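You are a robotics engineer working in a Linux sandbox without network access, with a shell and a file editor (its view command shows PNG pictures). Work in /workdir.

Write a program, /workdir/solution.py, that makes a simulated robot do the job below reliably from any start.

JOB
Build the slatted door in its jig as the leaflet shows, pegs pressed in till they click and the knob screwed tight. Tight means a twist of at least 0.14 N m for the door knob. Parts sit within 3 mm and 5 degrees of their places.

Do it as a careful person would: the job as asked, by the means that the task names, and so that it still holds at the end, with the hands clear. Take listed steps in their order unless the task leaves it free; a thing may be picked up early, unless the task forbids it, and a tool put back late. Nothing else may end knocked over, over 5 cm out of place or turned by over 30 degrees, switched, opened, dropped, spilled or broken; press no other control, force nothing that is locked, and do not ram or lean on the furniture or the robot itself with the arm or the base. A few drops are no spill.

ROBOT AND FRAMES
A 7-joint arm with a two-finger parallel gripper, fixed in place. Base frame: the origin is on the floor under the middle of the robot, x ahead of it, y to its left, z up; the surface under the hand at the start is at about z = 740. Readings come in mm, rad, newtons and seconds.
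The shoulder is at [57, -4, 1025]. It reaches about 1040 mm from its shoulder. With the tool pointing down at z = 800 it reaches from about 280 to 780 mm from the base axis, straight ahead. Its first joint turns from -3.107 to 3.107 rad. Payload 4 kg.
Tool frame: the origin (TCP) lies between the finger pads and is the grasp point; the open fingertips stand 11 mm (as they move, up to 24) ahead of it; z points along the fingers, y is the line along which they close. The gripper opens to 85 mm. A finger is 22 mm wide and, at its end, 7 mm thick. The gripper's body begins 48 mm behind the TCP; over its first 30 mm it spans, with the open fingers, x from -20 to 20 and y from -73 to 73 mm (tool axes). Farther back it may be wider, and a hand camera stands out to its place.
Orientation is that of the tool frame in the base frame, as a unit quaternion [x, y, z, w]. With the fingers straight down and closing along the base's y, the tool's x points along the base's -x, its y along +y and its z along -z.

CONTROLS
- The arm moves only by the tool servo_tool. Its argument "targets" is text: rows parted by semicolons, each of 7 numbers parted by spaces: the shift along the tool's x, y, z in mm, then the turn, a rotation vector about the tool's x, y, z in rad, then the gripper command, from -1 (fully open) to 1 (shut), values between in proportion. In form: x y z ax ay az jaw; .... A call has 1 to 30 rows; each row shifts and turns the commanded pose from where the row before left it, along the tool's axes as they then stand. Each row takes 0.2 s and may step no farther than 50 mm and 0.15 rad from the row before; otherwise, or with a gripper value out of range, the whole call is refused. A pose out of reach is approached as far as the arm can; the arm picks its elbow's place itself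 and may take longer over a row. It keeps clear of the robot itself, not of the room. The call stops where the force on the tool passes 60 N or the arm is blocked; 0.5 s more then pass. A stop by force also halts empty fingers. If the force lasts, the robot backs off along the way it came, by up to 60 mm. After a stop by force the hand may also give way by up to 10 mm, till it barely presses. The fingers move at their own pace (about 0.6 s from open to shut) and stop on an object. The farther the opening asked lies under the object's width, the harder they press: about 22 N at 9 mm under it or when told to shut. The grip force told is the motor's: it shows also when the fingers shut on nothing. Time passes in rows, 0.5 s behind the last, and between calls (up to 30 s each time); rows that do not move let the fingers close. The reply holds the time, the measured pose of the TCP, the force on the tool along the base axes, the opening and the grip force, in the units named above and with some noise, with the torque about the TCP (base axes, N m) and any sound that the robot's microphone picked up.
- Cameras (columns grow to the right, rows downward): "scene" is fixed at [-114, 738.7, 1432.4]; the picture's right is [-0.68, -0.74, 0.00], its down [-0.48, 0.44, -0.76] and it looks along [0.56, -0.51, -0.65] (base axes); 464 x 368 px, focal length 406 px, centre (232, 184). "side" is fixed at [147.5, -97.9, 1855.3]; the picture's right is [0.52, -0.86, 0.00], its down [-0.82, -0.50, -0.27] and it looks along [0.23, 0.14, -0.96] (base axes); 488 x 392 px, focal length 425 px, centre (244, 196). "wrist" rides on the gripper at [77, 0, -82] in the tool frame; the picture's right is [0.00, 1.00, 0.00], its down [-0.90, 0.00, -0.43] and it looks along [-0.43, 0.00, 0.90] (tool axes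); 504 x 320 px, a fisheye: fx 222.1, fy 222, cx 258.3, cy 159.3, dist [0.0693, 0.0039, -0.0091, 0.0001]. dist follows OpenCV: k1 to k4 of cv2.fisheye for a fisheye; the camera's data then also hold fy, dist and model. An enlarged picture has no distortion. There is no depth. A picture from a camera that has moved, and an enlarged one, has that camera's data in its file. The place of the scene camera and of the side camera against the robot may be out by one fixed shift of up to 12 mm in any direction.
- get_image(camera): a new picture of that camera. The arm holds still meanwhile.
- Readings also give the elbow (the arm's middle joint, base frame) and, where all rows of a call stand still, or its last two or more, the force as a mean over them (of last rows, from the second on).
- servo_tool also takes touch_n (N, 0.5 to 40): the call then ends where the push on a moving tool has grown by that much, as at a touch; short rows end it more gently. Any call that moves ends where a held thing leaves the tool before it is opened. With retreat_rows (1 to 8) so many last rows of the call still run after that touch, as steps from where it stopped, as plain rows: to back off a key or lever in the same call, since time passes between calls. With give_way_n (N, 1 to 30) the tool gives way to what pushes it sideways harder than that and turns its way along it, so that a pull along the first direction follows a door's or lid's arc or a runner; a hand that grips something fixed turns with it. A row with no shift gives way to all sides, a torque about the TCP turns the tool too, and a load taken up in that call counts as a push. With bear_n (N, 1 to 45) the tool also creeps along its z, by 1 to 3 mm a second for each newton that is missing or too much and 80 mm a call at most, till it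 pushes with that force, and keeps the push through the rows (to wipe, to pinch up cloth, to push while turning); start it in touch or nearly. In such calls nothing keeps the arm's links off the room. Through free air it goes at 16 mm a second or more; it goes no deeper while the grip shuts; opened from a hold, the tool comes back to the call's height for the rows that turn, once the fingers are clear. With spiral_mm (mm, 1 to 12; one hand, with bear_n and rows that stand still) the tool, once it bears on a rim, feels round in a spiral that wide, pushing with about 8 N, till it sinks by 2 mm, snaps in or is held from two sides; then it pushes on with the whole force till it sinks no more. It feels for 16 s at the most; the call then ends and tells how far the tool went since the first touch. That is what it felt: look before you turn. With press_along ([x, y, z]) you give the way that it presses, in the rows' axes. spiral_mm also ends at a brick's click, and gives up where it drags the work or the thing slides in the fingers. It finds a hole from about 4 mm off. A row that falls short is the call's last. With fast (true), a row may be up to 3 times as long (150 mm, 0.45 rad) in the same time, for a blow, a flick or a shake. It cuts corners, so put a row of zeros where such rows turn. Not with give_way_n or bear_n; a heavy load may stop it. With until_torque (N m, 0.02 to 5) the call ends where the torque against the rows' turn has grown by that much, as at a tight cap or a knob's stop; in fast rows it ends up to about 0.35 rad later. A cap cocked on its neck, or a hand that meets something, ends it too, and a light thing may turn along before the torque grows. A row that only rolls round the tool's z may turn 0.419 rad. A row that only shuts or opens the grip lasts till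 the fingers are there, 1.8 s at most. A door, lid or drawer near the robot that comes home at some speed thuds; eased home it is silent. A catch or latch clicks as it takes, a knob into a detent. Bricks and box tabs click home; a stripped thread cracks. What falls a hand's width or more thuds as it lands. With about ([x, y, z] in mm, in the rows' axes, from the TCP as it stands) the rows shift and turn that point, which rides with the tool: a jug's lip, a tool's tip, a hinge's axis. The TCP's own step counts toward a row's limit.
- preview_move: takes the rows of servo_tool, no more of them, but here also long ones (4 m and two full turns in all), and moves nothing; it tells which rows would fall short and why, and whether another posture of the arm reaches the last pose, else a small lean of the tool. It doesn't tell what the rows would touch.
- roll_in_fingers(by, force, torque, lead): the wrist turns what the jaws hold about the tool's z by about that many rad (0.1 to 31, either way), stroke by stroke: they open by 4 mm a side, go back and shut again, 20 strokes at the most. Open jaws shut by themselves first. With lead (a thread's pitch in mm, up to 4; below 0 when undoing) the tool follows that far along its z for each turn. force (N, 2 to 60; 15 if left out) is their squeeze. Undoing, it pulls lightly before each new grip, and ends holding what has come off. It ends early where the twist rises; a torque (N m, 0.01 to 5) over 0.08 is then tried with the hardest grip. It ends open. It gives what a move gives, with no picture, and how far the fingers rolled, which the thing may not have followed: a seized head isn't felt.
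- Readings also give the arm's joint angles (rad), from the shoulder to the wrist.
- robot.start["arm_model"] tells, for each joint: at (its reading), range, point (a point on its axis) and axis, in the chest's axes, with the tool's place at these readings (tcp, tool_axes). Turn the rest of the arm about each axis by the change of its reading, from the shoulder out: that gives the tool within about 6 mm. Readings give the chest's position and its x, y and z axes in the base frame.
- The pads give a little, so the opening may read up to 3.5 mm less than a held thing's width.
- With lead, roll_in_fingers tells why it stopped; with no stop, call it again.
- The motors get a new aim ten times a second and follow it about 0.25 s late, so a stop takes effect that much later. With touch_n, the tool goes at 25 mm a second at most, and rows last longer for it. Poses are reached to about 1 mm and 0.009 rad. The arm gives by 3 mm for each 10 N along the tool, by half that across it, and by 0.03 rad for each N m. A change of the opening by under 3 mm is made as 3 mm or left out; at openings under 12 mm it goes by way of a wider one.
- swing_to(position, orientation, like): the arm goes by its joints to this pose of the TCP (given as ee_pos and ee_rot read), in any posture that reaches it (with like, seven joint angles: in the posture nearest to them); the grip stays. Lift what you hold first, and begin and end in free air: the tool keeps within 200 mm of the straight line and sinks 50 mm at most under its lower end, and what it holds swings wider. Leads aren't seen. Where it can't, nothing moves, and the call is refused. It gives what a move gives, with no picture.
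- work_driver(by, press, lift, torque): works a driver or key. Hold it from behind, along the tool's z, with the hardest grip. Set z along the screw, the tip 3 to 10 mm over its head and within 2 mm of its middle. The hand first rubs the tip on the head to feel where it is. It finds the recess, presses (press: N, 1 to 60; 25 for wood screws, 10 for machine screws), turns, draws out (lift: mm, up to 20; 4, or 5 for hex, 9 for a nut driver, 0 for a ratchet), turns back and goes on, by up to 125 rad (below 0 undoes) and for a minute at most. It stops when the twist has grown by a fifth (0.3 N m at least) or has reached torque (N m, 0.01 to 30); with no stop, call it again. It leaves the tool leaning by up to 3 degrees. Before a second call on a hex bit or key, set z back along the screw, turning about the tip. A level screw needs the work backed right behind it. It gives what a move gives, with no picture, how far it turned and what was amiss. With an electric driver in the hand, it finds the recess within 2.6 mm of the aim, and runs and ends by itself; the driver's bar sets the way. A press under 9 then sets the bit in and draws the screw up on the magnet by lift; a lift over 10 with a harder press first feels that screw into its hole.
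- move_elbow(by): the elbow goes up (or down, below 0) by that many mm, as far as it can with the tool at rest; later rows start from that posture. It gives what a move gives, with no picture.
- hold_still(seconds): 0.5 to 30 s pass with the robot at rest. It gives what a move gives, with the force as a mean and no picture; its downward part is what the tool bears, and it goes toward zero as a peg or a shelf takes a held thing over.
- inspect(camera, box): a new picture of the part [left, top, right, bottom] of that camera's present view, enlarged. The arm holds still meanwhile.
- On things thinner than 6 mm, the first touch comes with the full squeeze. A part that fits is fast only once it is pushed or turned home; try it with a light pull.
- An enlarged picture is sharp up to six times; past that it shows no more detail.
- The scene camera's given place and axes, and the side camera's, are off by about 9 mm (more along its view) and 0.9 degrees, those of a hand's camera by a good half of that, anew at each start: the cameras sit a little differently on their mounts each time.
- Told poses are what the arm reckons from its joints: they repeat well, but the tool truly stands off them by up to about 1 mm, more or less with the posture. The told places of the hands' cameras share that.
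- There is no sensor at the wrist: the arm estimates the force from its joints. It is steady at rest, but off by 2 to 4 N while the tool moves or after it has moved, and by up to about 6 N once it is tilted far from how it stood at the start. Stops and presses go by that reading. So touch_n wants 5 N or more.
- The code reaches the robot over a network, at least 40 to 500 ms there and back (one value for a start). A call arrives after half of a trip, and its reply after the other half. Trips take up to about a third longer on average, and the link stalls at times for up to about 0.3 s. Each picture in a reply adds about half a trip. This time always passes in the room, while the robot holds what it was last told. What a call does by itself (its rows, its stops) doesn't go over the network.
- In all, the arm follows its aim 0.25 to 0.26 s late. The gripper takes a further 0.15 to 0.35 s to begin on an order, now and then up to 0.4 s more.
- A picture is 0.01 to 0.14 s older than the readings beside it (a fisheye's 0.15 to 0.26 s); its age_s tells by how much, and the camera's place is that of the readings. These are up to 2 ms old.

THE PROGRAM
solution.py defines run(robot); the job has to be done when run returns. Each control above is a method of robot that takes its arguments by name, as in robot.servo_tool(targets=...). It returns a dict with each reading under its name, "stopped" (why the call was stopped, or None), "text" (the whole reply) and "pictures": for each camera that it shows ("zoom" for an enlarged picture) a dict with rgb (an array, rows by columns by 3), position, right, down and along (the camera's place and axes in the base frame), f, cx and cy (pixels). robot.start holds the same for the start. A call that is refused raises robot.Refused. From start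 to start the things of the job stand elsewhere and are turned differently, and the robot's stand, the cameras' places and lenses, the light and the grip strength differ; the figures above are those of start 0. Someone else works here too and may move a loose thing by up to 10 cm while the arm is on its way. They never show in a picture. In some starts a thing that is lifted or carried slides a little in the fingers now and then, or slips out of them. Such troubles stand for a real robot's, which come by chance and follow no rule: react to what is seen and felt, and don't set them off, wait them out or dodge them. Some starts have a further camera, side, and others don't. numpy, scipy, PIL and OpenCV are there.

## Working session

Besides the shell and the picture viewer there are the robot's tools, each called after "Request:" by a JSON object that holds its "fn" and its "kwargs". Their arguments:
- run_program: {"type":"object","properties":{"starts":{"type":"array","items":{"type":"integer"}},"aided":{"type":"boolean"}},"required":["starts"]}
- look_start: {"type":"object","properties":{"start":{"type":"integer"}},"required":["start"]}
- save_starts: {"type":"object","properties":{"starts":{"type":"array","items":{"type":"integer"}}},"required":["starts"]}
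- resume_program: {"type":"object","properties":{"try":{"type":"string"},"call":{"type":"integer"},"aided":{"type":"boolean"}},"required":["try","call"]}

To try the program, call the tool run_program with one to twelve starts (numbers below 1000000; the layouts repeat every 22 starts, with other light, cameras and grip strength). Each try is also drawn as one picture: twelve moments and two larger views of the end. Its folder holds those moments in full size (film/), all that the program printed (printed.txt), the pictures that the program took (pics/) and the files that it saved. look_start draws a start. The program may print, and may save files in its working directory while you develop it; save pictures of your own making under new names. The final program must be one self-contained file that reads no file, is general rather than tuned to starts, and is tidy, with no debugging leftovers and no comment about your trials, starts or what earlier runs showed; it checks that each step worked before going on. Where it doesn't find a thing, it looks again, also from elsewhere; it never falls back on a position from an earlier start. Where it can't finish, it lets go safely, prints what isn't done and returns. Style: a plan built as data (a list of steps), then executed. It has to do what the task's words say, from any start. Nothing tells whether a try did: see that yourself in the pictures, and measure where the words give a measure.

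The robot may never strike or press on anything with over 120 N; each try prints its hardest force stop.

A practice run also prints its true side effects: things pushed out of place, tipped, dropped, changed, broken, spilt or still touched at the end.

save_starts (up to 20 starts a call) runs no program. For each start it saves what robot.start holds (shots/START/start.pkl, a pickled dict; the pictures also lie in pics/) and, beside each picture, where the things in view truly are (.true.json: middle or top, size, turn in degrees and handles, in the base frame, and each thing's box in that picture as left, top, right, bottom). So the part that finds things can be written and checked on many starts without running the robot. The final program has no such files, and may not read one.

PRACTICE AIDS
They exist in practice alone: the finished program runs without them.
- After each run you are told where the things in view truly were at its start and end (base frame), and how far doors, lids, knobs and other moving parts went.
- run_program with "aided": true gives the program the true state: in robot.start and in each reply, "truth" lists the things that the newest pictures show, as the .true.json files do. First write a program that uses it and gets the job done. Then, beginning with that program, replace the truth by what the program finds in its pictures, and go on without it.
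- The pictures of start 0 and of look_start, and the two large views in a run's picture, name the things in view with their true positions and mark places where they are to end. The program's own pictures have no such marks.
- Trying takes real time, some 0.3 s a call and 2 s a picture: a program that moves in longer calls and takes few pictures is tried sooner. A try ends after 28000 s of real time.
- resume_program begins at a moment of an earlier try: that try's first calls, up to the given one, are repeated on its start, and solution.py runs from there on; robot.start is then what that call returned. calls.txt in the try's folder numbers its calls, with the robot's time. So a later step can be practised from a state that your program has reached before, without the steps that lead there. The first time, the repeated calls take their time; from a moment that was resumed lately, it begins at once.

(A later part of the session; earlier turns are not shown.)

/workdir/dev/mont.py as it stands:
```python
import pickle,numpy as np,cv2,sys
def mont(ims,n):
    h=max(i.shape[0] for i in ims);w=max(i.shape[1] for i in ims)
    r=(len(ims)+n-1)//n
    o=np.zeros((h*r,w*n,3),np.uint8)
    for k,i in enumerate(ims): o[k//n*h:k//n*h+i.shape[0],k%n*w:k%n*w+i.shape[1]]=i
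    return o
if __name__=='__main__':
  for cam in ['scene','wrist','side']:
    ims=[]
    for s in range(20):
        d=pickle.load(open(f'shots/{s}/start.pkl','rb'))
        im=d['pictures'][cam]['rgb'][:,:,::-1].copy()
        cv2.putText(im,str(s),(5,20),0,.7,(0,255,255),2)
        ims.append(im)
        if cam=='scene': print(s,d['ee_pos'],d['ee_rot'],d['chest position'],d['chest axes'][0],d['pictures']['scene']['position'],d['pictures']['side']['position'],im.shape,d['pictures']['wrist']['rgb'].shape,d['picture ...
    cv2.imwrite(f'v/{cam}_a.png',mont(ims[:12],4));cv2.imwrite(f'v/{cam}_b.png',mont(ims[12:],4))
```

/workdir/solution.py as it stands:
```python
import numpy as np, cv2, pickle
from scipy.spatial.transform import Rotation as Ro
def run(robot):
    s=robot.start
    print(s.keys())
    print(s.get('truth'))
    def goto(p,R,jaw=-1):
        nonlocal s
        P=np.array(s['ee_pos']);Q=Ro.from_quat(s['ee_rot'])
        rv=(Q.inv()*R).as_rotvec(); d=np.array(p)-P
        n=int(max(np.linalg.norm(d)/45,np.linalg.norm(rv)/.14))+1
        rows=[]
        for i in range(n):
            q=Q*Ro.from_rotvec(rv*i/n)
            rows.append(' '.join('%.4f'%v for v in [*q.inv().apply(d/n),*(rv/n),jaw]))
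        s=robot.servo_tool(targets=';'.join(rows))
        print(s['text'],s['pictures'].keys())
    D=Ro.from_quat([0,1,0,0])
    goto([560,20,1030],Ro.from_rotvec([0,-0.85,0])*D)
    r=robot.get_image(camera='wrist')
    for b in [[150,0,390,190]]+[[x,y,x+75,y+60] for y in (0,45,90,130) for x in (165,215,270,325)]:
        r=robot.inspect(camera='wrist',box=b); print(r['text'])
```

View /workdir/v/l0.png

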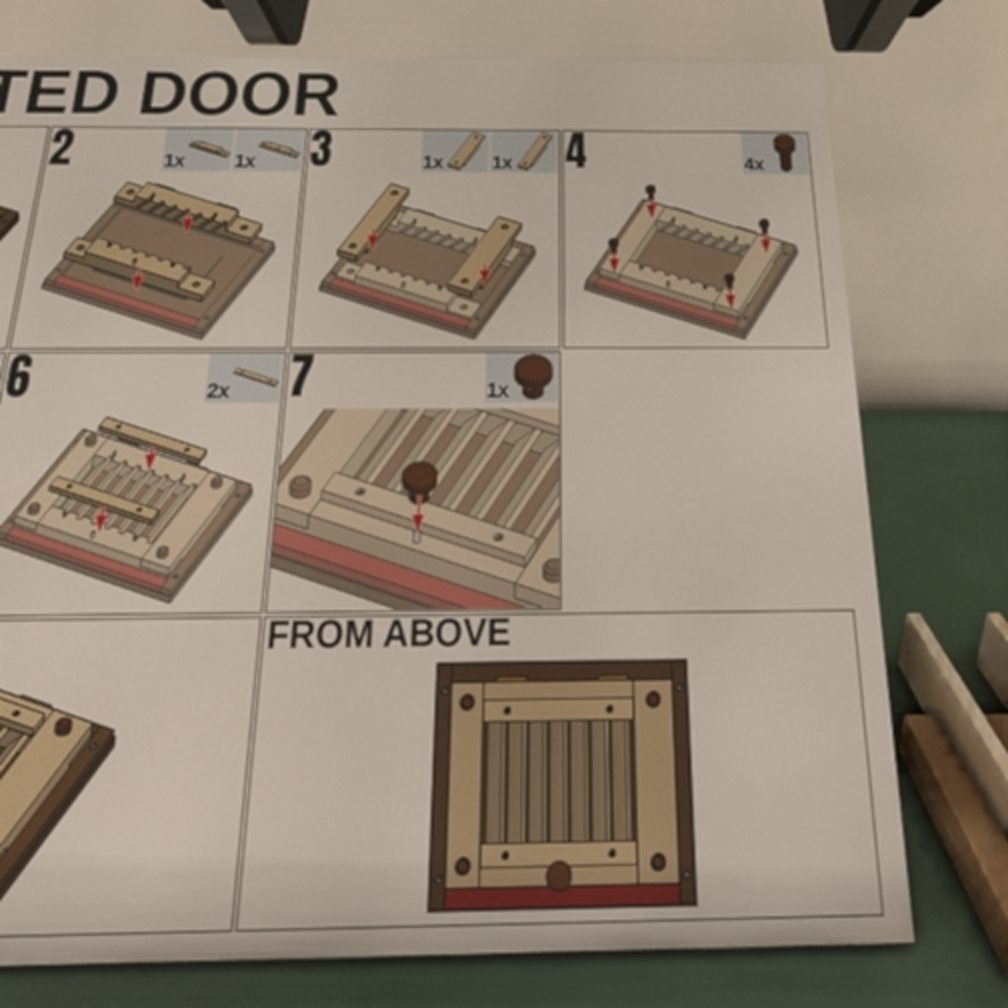

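View /workdir/v/l1.png

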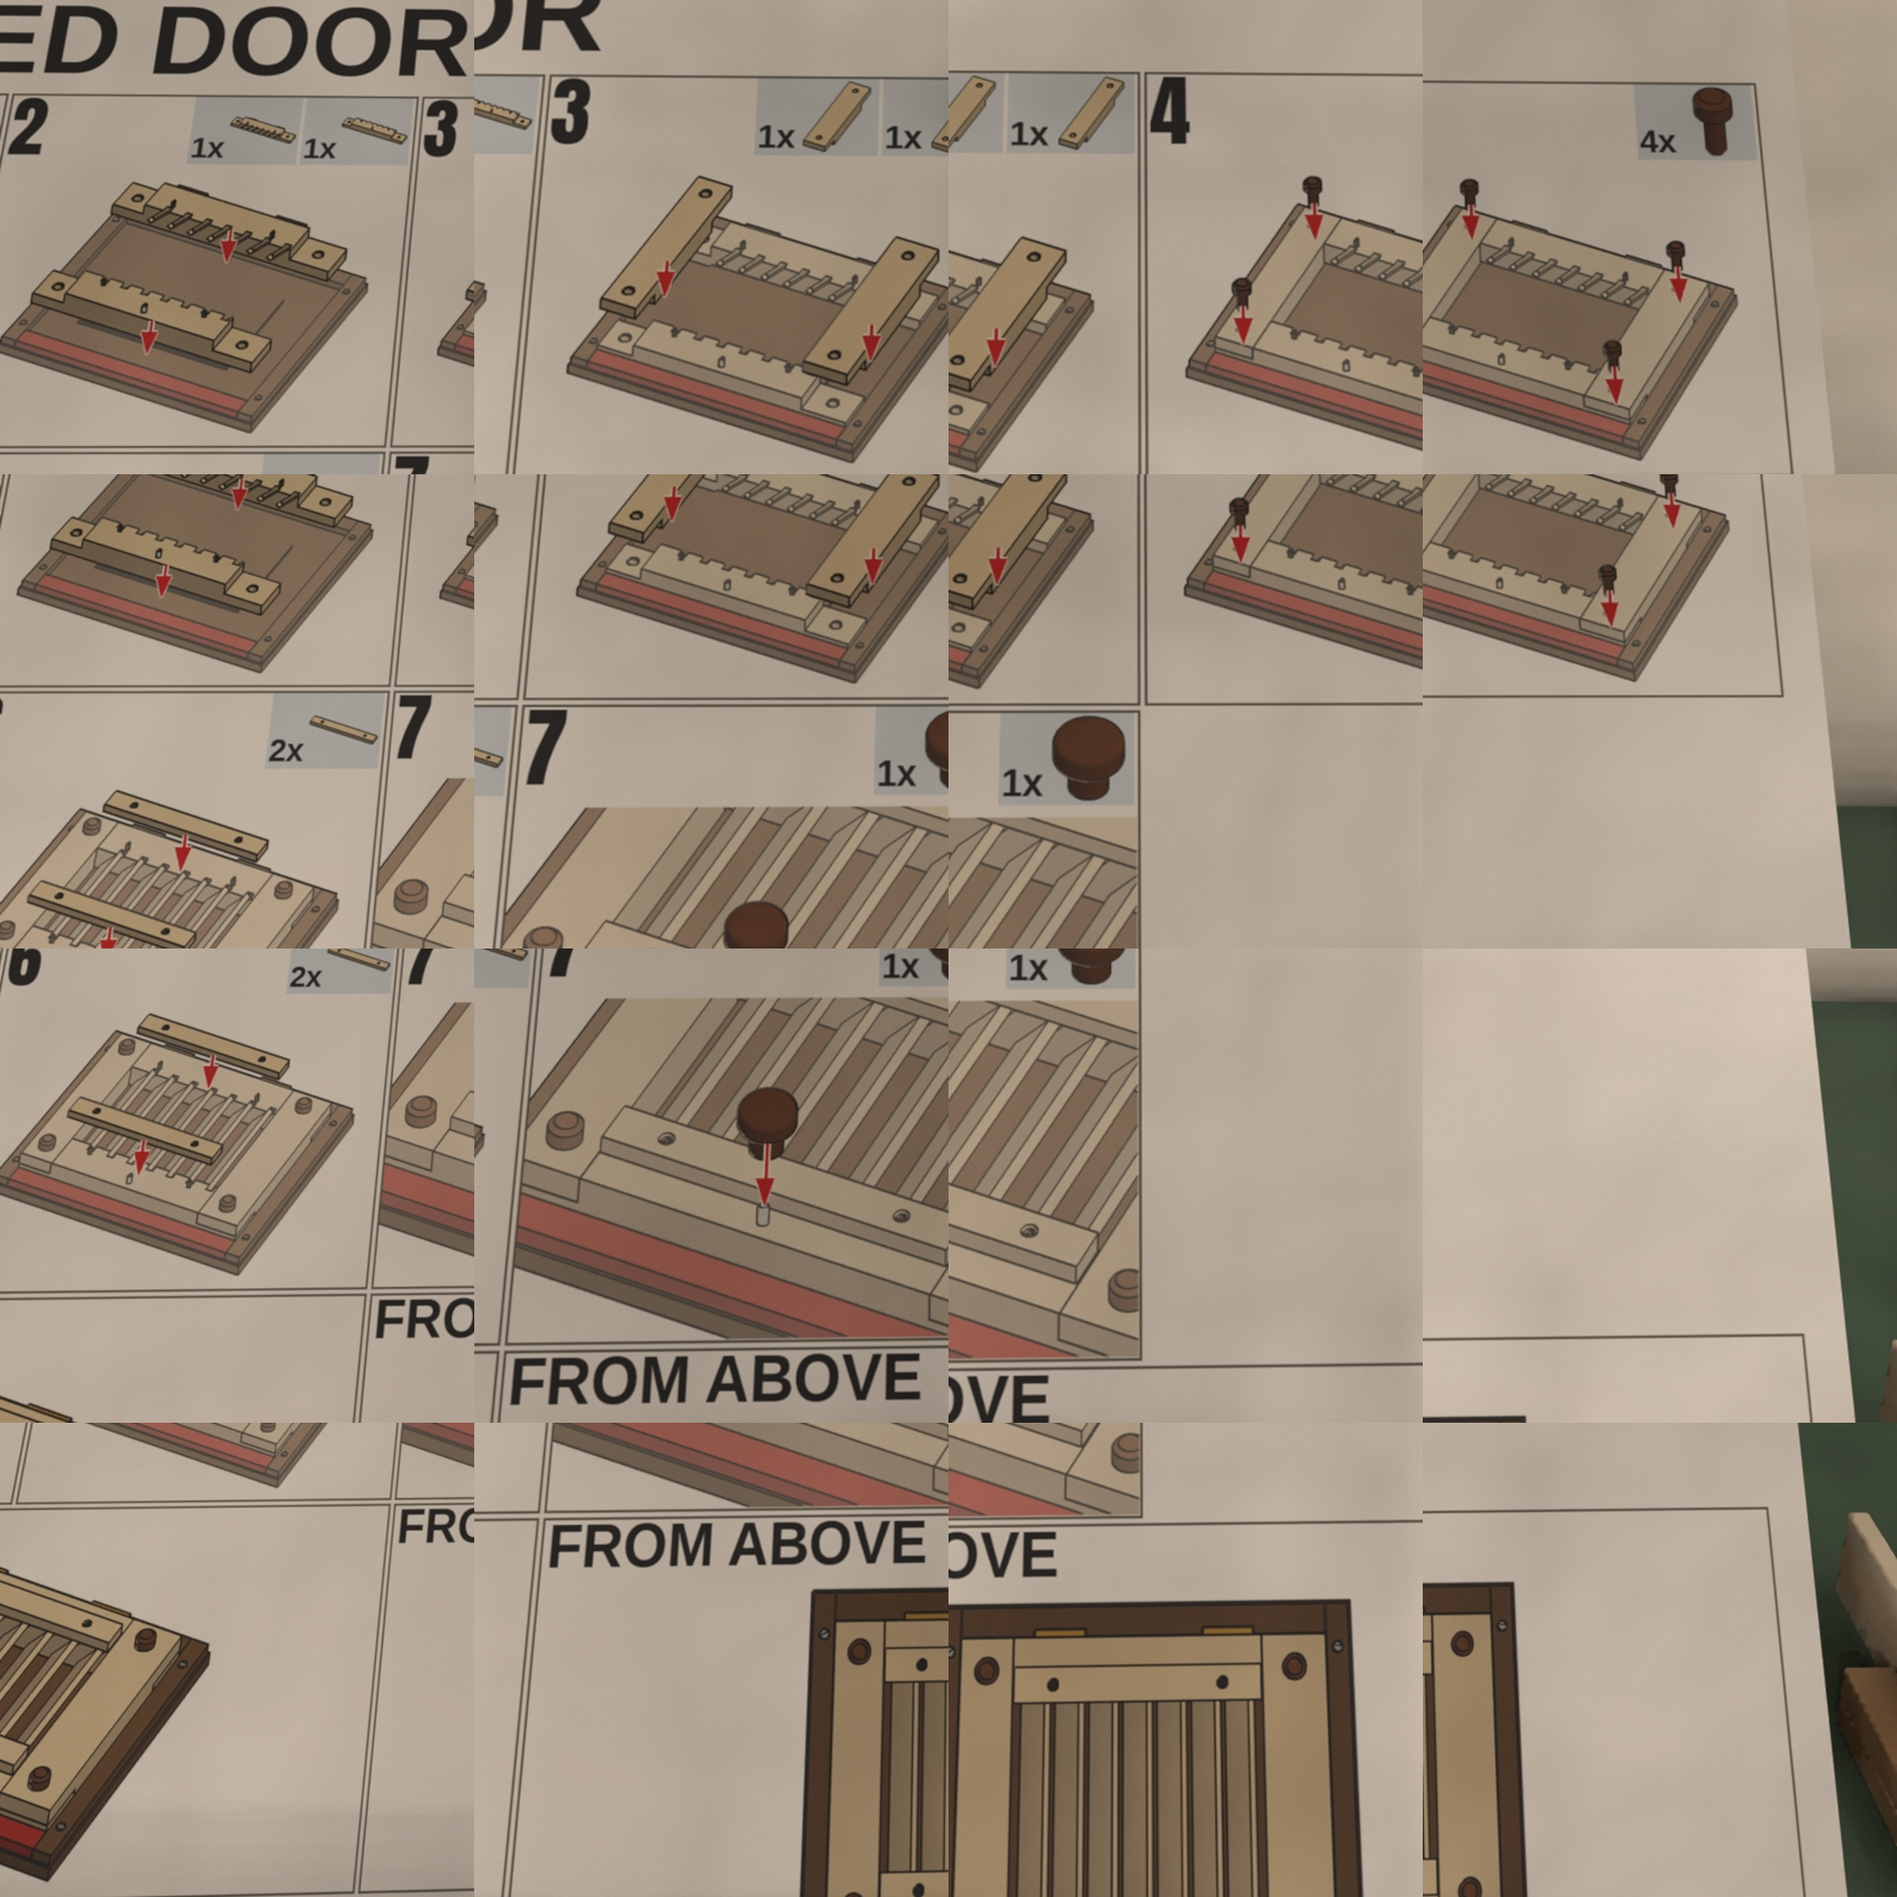

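```bash
cd /workdir; cat > dev/lib0.py <<'E'
import numpy as np, cv2, pickle, time
from scipy.spatial.transform import Rotation as Ro
D=Ro.from_quat([0,1,0,0])
def down(yaw=0,tilt=0):
    return Ro.from_euler('z',yaw,degrees=True)*Ro.from_euler('y',-tilt,degrees=True)*D
CP=np.array([78.3,-0.5,-82.])
class A:
    def __init__(s,robot):
        s.r=robot;s.s=robot.start;s.jaw=-1
        w=robot.start['pictures'].get('wrist')
        if w is None: w=robot.get_image(camera='wrist')['pictures']['wrist']
        s.w=w
        P,Q=s.pose()
        s.cp=Q.inv().apply(w['position']-P)
        s.cR=Q.inv().as_matrix()@np.array([w['right'],w['down'],w['along']]).T
        print('cam',s.cp,s.cR)
    def pose(s): return np.array(s.s['ee_pos']),Ro.from_quat(s.s['ee_rot'])
    def goto(s,p,R,jaw=None,step=45,**kw):
        if jaw is not None: s.jaw=jaw
        P,Q=s.pose()
        rv=(Q.inv()*R).as_rotvec(); d=np.array(p)-P
        n=int(max(np.linalg.norm(d)/step,np.linalg.norm(rv)/.14))+1
        rows=[]
        for i in range(n):
            q=Q*Ro.from_rotvec(rv*i/n)
            rows.append(' '.join('%.4f'%v for v in [*q.inv().apply(d/n),*(rv/n),s.jaw]))
        s.s=s.r.servo_tool(targets=';'.join(rows),**kw)
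        print('goto',np.round(p,1),s.s['ee_pos'],s.s['ft_force'],s.s['stopped'],s.s['joint angles'])
        return s.s
    def zoom(s,X,size):
        P,Q=s.pose()
        c=s.cR.T@(Q.inv().apply(np.array(X)-P)-s.cp)
        w=s.w;K=np.array([[w['f'],0,w['cx']],[0,w['fy'],w['cy']],[0,0,1]])
        uv=cv2.fisheye.projectPoints(c.reshape(1,1,3),np.zeros(3),np.zeros(3),K,np.array(w['dist']))[0][0,0]
        h=size/2/np.linalg.norm(c)*w['f']
        b=[max(0,uv[0]-h),max(0,uv[1]-h),min(504,uv[0]+h),min(320,uv[1]+h)]
        r=s.r.inspect(camera='wrist',box=[int(v) for v in b]);print(b,r['text'])
        return r
    def view(s,X,dist,yaw,lean,size):
        # camera axis leaning by lean deg from straight down, toward heading yaw
        R=down(yaw,lean-25.45+12)
        d=Ro.from_euler('z',yaw,degrees=True).apply([np.sin(np.radians(lean)),0,-np.cos(np.radians(lean))])
        C=np.array(X)-dist*d
        s.goto(C-R.apply(s.cp),R)
        s.r.hold_still(seconds=0.5)
        return s.zoom(X,size)
E
cat > dev/t1.py <<'E'
def run(robot):
    a=A(robot)
    a.goto([560,20,1030],down(0,48))
    a.zoom([720,150,900],120)
    a.r.inspect(camera='wrist',box=[330,45,440,135])
    a.goto([450,100,1000],down())
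    a.view([470,20,750],330,0,0,400)
    a.view([430,265,770],230,0,0,320)
    a.view([430,265,770],200,0,0,120)
    a.view([410,340,770],230,0,0,320)
    a.goto([430,150,950],down(60))
    a.view([430,265,760],220,90,50,300)
    a.zoom([380,245,760],110);a.zoom([480,245,760],110)
    a.view([410,340,760],220,90,40,300)
    a.goto([430,350,1000],down(0))
    a.goto([430,350,1000],down(-90))
    a.view([410,340,760],220,-90,35,300)
    a.zoom([360,360,760],110);a.zoom([460,360,760],110)
    a.view([430,265,760],220,-90,35,300)
    a.goto([430,350,1000],down(0))
    a.view([370,470,770],280,0,0,340)
    a.view([620,430,750],230,0,20,250)
    a.zoom([648,373,747],70)
    a.goto([450,-150,1000],down(0))
    a.view([630,-240,760],250,0,10,320)
    a.view([370,-240,750],230,0,0,280)
    a.view([360,-400,750],230,0,30,200)
E
cat dev/lib0.py dev/t1.py > solution.py
```

```text
(no output)
```

Request:
{"fn": "run_program", "kwargs": {"starts": [0], "aided": true}}

```text
start 0: the program ran to its end; ended at 59 s after 53 calls; force stops 0; side effects: none; picture: runs/005_start0/film.png
truly, at the start (base frame, mm): knob stile middle [430.0, 265.0, 761.0], turned -3.0 degrees; hinge stile middle [410.0, 340.0, 760.0], turned -2.0 degrees; narrow door rail middle [359.0, 413.0, 755.0], turned -91.0 degrees; wide door rail middle [374.0, 535.0, 755.0], turned -118.0 degrees; door slat middle [630.0, -135.0, 762.0], turned -92.0 degrees; door slat middle [630.0, -170.0, 762.0], turned -92.0 degrees; door slat middle [631.0, -205.0, 762.0], turned -89.0 degrees; door slat middle [632.0, -240.0, 762.0], turned -89.0 degrees; door slat middle [632.0, -275.0, 762.0], turned -89.0 degrees; door slat middle [633.0, -310.0, 762.0], turned -89.0 degrees; door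 slat middle [633.0, -345.0, 762.0], turned -90.0 degrees; cover strip middle [335.0, -232.0, 745.0], turned -86.0 degrees; cover strip middle [407.0, -256.0, 745.0], turned -84.0 degrees; walnut peg middle [706.0, 504.0, 747.0], turned 60.0 degrees; walnut peg middle [683.0, 550.0, 747.0], turned -8.0 degrees; walnut peg middle [648.0, 373.0, 747.0], turned -135.0 degrees
truly, at the end (base frame, mm): knob stile middle [430.0, 265.0, 761.0], turned -3.0 degrees; hinge stile middle [410.0, 340.0, 760.0], turned -2.0 degrees; narrow door rail middle [359.0, 413.0, 755.0], turned -91.0 degrees; wide door rail middle [374.0, 535.0, 755.0], turned -118.0 degrees; door slat middle [630.0, -135.0, 762.0], turned -92.0 degrees; door slat middle [630.0, -170.0, 762.0], turned -92.0 degrees; door slat middle [631.0, -205.0, 762.0], turned -89.0 degrees; door slat middle [632.0, -240.0, 762.0], turned -89.0 degrees; door slat middle [632.0, -275.0, 762.0], turned -89.0 degrees; door slat middle [633.0, -310.0, 762.0], turned -89.0 degrees; door slat middle [633.0, -345.0, 762.0], turned -90.0 degrees; cover strip middle [335.0, -232.0, 745.0], turned -86.0 degrees; cover strip middle [407.0, -256.0, 745.0], turned -84.0 degrees; walnut peg middle [706.0, 504.0, 747.0], turned 60.0 degrees; walnut peg middle [683.0, 550.0, 747.0], turned -8.0 degrees; walnut peg middle [648.0, 373.0, 747.0], turned -135.0 degrees
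2597652), 0, np.float64(410.47320289293475), np.float64(264.24370142982787)] 1.21 times; it has an f, cx and cy of its own
[np.float64(148.37682846080145), np.float64(38.52893682150615), np.float64(262.3537105145294), np.float64(152.50581887523407)] 3.73 times; it has an f, cx and cy of its own
[np.float64(255.416581860939), np.float64(39.24107247664464), np.float64(369.10230028507976), np.float64(152.9267909007854)] 3.77 times; it has an f, cx and cy of its own
goto [430.5 288.3 892.8] [430.4, 288.4, 893.0] [0.2, 2.3, -0.4] None [0.302, 1.011, -1.133, 1.368, 0.955, 1.693, 0.106]
[np.float64(107.02723496212289), 0, np.float64(409.1768933900844), np.float64(264.34261005217616)] 1.22 times; it has an f, cx and cy of its own
goto [ 430  350 1000] [430.2, 350.2, 999.8] [0.2, -0.9, -0.8] None [0.157, 1.035, -1.627, 1.292, 1.063, 1.765, 1.628]
goto [427.1 470.5 952.1] [427.8, 470.9, 951.9] [1.7, 0.8, 1.5] None [0.508, 1.22, -1.524, 0.726, 1.063, 1.869, 1.824]
[np.float64(123.68796263642153), 0, np.float64(393.387237296408), np.float64(247.51504161836783)] 1.41 times; it has an f, cx and cy of its own
goto [628.5 430.5 893.7] [628.3, 430.1, 895.0] [0.4, 0.5, 0.4] None [0.449, 1.283, -1.382, 0.559, 1.356, 1.646, 2.149]
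[np.float64(137.50826849913074), 0, np.float64(377.9230413397215), np.float64(231.8522101291736)] 1.64 times; it has an f, cx and cy of its own
[np.float64(175.58213161482269), np.float64(104.27801732002156), np.float64(237.50141958452394), np.float64(166.1973052897228)] 7.56 times; it has an f, cx and cy of its own
goto [ 450 -150 1000] [448.0, -149.5, 998.7] [0.6, 1.0, 0.3] None [-1.131, 1.056, -1.848, 1.628, 1.025, 1.778, 2.51]
goto [ 659.8 -239.5  919.7] [653.9, -237.3, 922.8] [0.1, 1.4, 0.5] None [-0.653, 1.356, -1.845, 0.714, 1.634, 1.965, 3.063]
[np.float64(116.83279352848209), 0, np.float64(396.8941362365923), np.float64(256.5100356506996)] 1.35 times; it has an f, cx and cy of its own
goto [ 427.1 -239.5  882.1] [426.4, -239.0, 882.9] [0.6, 0.3, 1.1] None [-1.148, 1.237, -1.597, 1.552, 1.147, 1.817, 2.709]
[np.float64(123.3984329923361), 0, np.float64(393.01312755237086), np.float64(247.88709375371764)] 1.41 times; it has an f, cx and cy of its own
goto [ 343.4 -399.5  893. ] [346.6, -393.7, 891.6] [0.5, 0.5, 0.6] None [-1.607, 1.681, -2.26, 1.738, 1.592, 1.998, 3.058]
[np.float64(154.14079961203203), np.float64(15.975584855003817), np.float64(348.6053724422112), np.float64(210.44015768518295)] 2.17 times; it has an f, cx and cy of its own
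```

```bash
cd /workdir; cat > dev/m.py <<'E'
import cv2,glob,sys
sys.path.insert(0,'dev')
from mont import mont
# usage: m.py rundir i0 i1 ncol [scale]
f=sorted(glob.glob(sys.argv[1]+'/pics/*zoom.png'),key=lambda x:int(x.split('/')[-1].split('_')[0]))[int(sys.argv[2]):int(sys.argv[3])]
sc=float(sys.argv[5]) if len(sys.argv)>5 else 1
ims=[]
for x in f:
    i=cv2.imread(x)
    i=cv2.resize(i,None,fx=sc,fy=sc,interpolation=cv2.INTER_CUBIC if sc>1 else cv2.INTER_AREA)
    cv2.putText(i,x.split('/')[-1][:-9],(5,20),0,.6,(0,255,255),2);ims.append(i)
cv2.imwrite('v/m.png',mont(ims,int(sys.argv[4])))
E
python3 dev/m.py runs/005_start0 0 9 3; cp v/m.png v/m1.png;python3 dev/m.py runs/005_start0 9 21 4; grep -v "^\[np" runs/005_start0/printed.txt
```

```text
cam [ 78.3  -0.5 -81.9] [[ 1.500e-03 -9.030e-01 -4.297e-01]
 [ 1.000e+00  1.300e-03  7.000e-04]
 [-1.000e-04 -4.297e-01  9.030e-01]]
goto [ 560   20 1030] [560.0, 19.9, 1029.7] [1.0, -2.2, -0.3] None [-0.569, 0.127, -0.693, 2.187, 1.442, 0.141, 1.682]
goto [ 450  100 1000] [450.4, 100.9, 1000.0] [1.0, -0.6, 0.7] None [-0.464, 0.459, -1.045, 1.67, 0.419, 1.257, 2.471]
goto [527.1  20.5 982.1] [526.6, 20.0, 981.8] [1.2, 1.1, -0.1] None [-0.414, 0.768, -0.922, 1.241, 0.489, 1.613, 2.69]
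goto [487.1 265.5 902.1] [488.0, 264.3, 901.2] [0.2, 0.5, 1.0] None [0.08, 0.894, -0.857, 1.264, 0.478, 1.412, 2.244]
goto [487.1 265.5 872.1] [486.4, 266.5, 871.5] [0.3, 0.0, 0.7] None [0.089, 0.932, -0.841, 1.295, 0.499, 1.354, 2.239]
goto [467.1 340.5 902.1] [467.3, 340.0, 902.8] [0.8, -0.5, 0.4] None [0.253, 0.935, -0.84, 1.15, 0.466, 1.449, 2.15]
goto [430 150 950] [430.6, 149.4, 948.8] [1.1, 1.5, 0.6] None [-0.452, 0.761, -1.419, 1.782, 0.778, 1.307, 3.035]
goto [429.5 208.1 882.2] [429.7, 201.3, 889.9] [1.6, -1.9, 2.5] None [-0.346, 1.887, -2.45, 2.053, 1.51, 1.92, 3.061]
goto [409.5 305.2 890.3] [409.0, 305.1, 889.8] [-0.2, -0.9, 0.8] None [-0.161, 1.669, -2.164, 1.953, 1.531, 1.71, 2.943]
goto [ 430  350 1000] [429.4, 350.3, 1000.5] [-0.4, 0.2, -0.2] None [0.154, 1.04, -1.642, 1.299, 1.07, 1.766, 1.62]
goto [ 430  350 1000] [430.9, 349.8, 1000.2] [0.1, 1.8, 0.0] None [0.162, 0.873, -1.349, 1.292, 0.841, 1.588, 0.195]
goto [410.5 363.3 892.8] [409.8, 363.0, 892.5] [0.8, 1.5, -0.7] None [0.497, 1.073, -1.105, 1.168, 0.958, 1.77, 0.089]
goto [430.5 288.3 892.8] [430.4, 288.4, 893.0] [0.2, 2.3, -0.4] None [0.302, 1.011, -1.133, 1.368, 0.955, 1.693, 0.106]
goto [ 430  350 1000] [430.2, 350.2, 999.8] [0.2, -0.9, -0.8] None [0.157, 1.035, -1.627, 1.292, 1.063, 1.765, 1.628]
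goto [427.1 470.5 952.1] [427.8, 470.9, 951.9] [1.7, 0.8, 1.5] None [0.508, 1.22, -1.524, 0.726, 1.063, 1.869, 1.824]
goto [628.5 430.5 893.7] [628.3, 430.1, 895.0] [0.4, 0.5, 0.4] None [0.449, 1.283, -1.382, 0.559, 1.356, 1.646, 2.149]
goto [ 450 -150 1000] [448.0, -149.5, 998.7] [0.6, 1.0, 0.3] None [-1.131, 1.056, -1.848, 1.628, 1.025, 1.778, 2.51]
goto [ 659.8 -239.5  919.7] [653.9, -237.3, 922.8] [0.1, 1.4, 0.5] None [-0.653, 1.356, -1.845, 0.714, 1.634, 1.965, 3.063]
goto [ 427.1 -239.5  882.1] [426.4, -239.0, 882.9] [0.6, 0.3, 1.1] None [-1.148, 1.237, -1.597, 1.552, 1.147, 1.817, 2.709]
goto [ 343.4 -399.5  893. ] [346.6, -393.7, 891.6] [0.5, 0.5, 0.6] None [-1.607, 1.681, -2.26, 1.738, 1.592, 1.998, 3.058]
```

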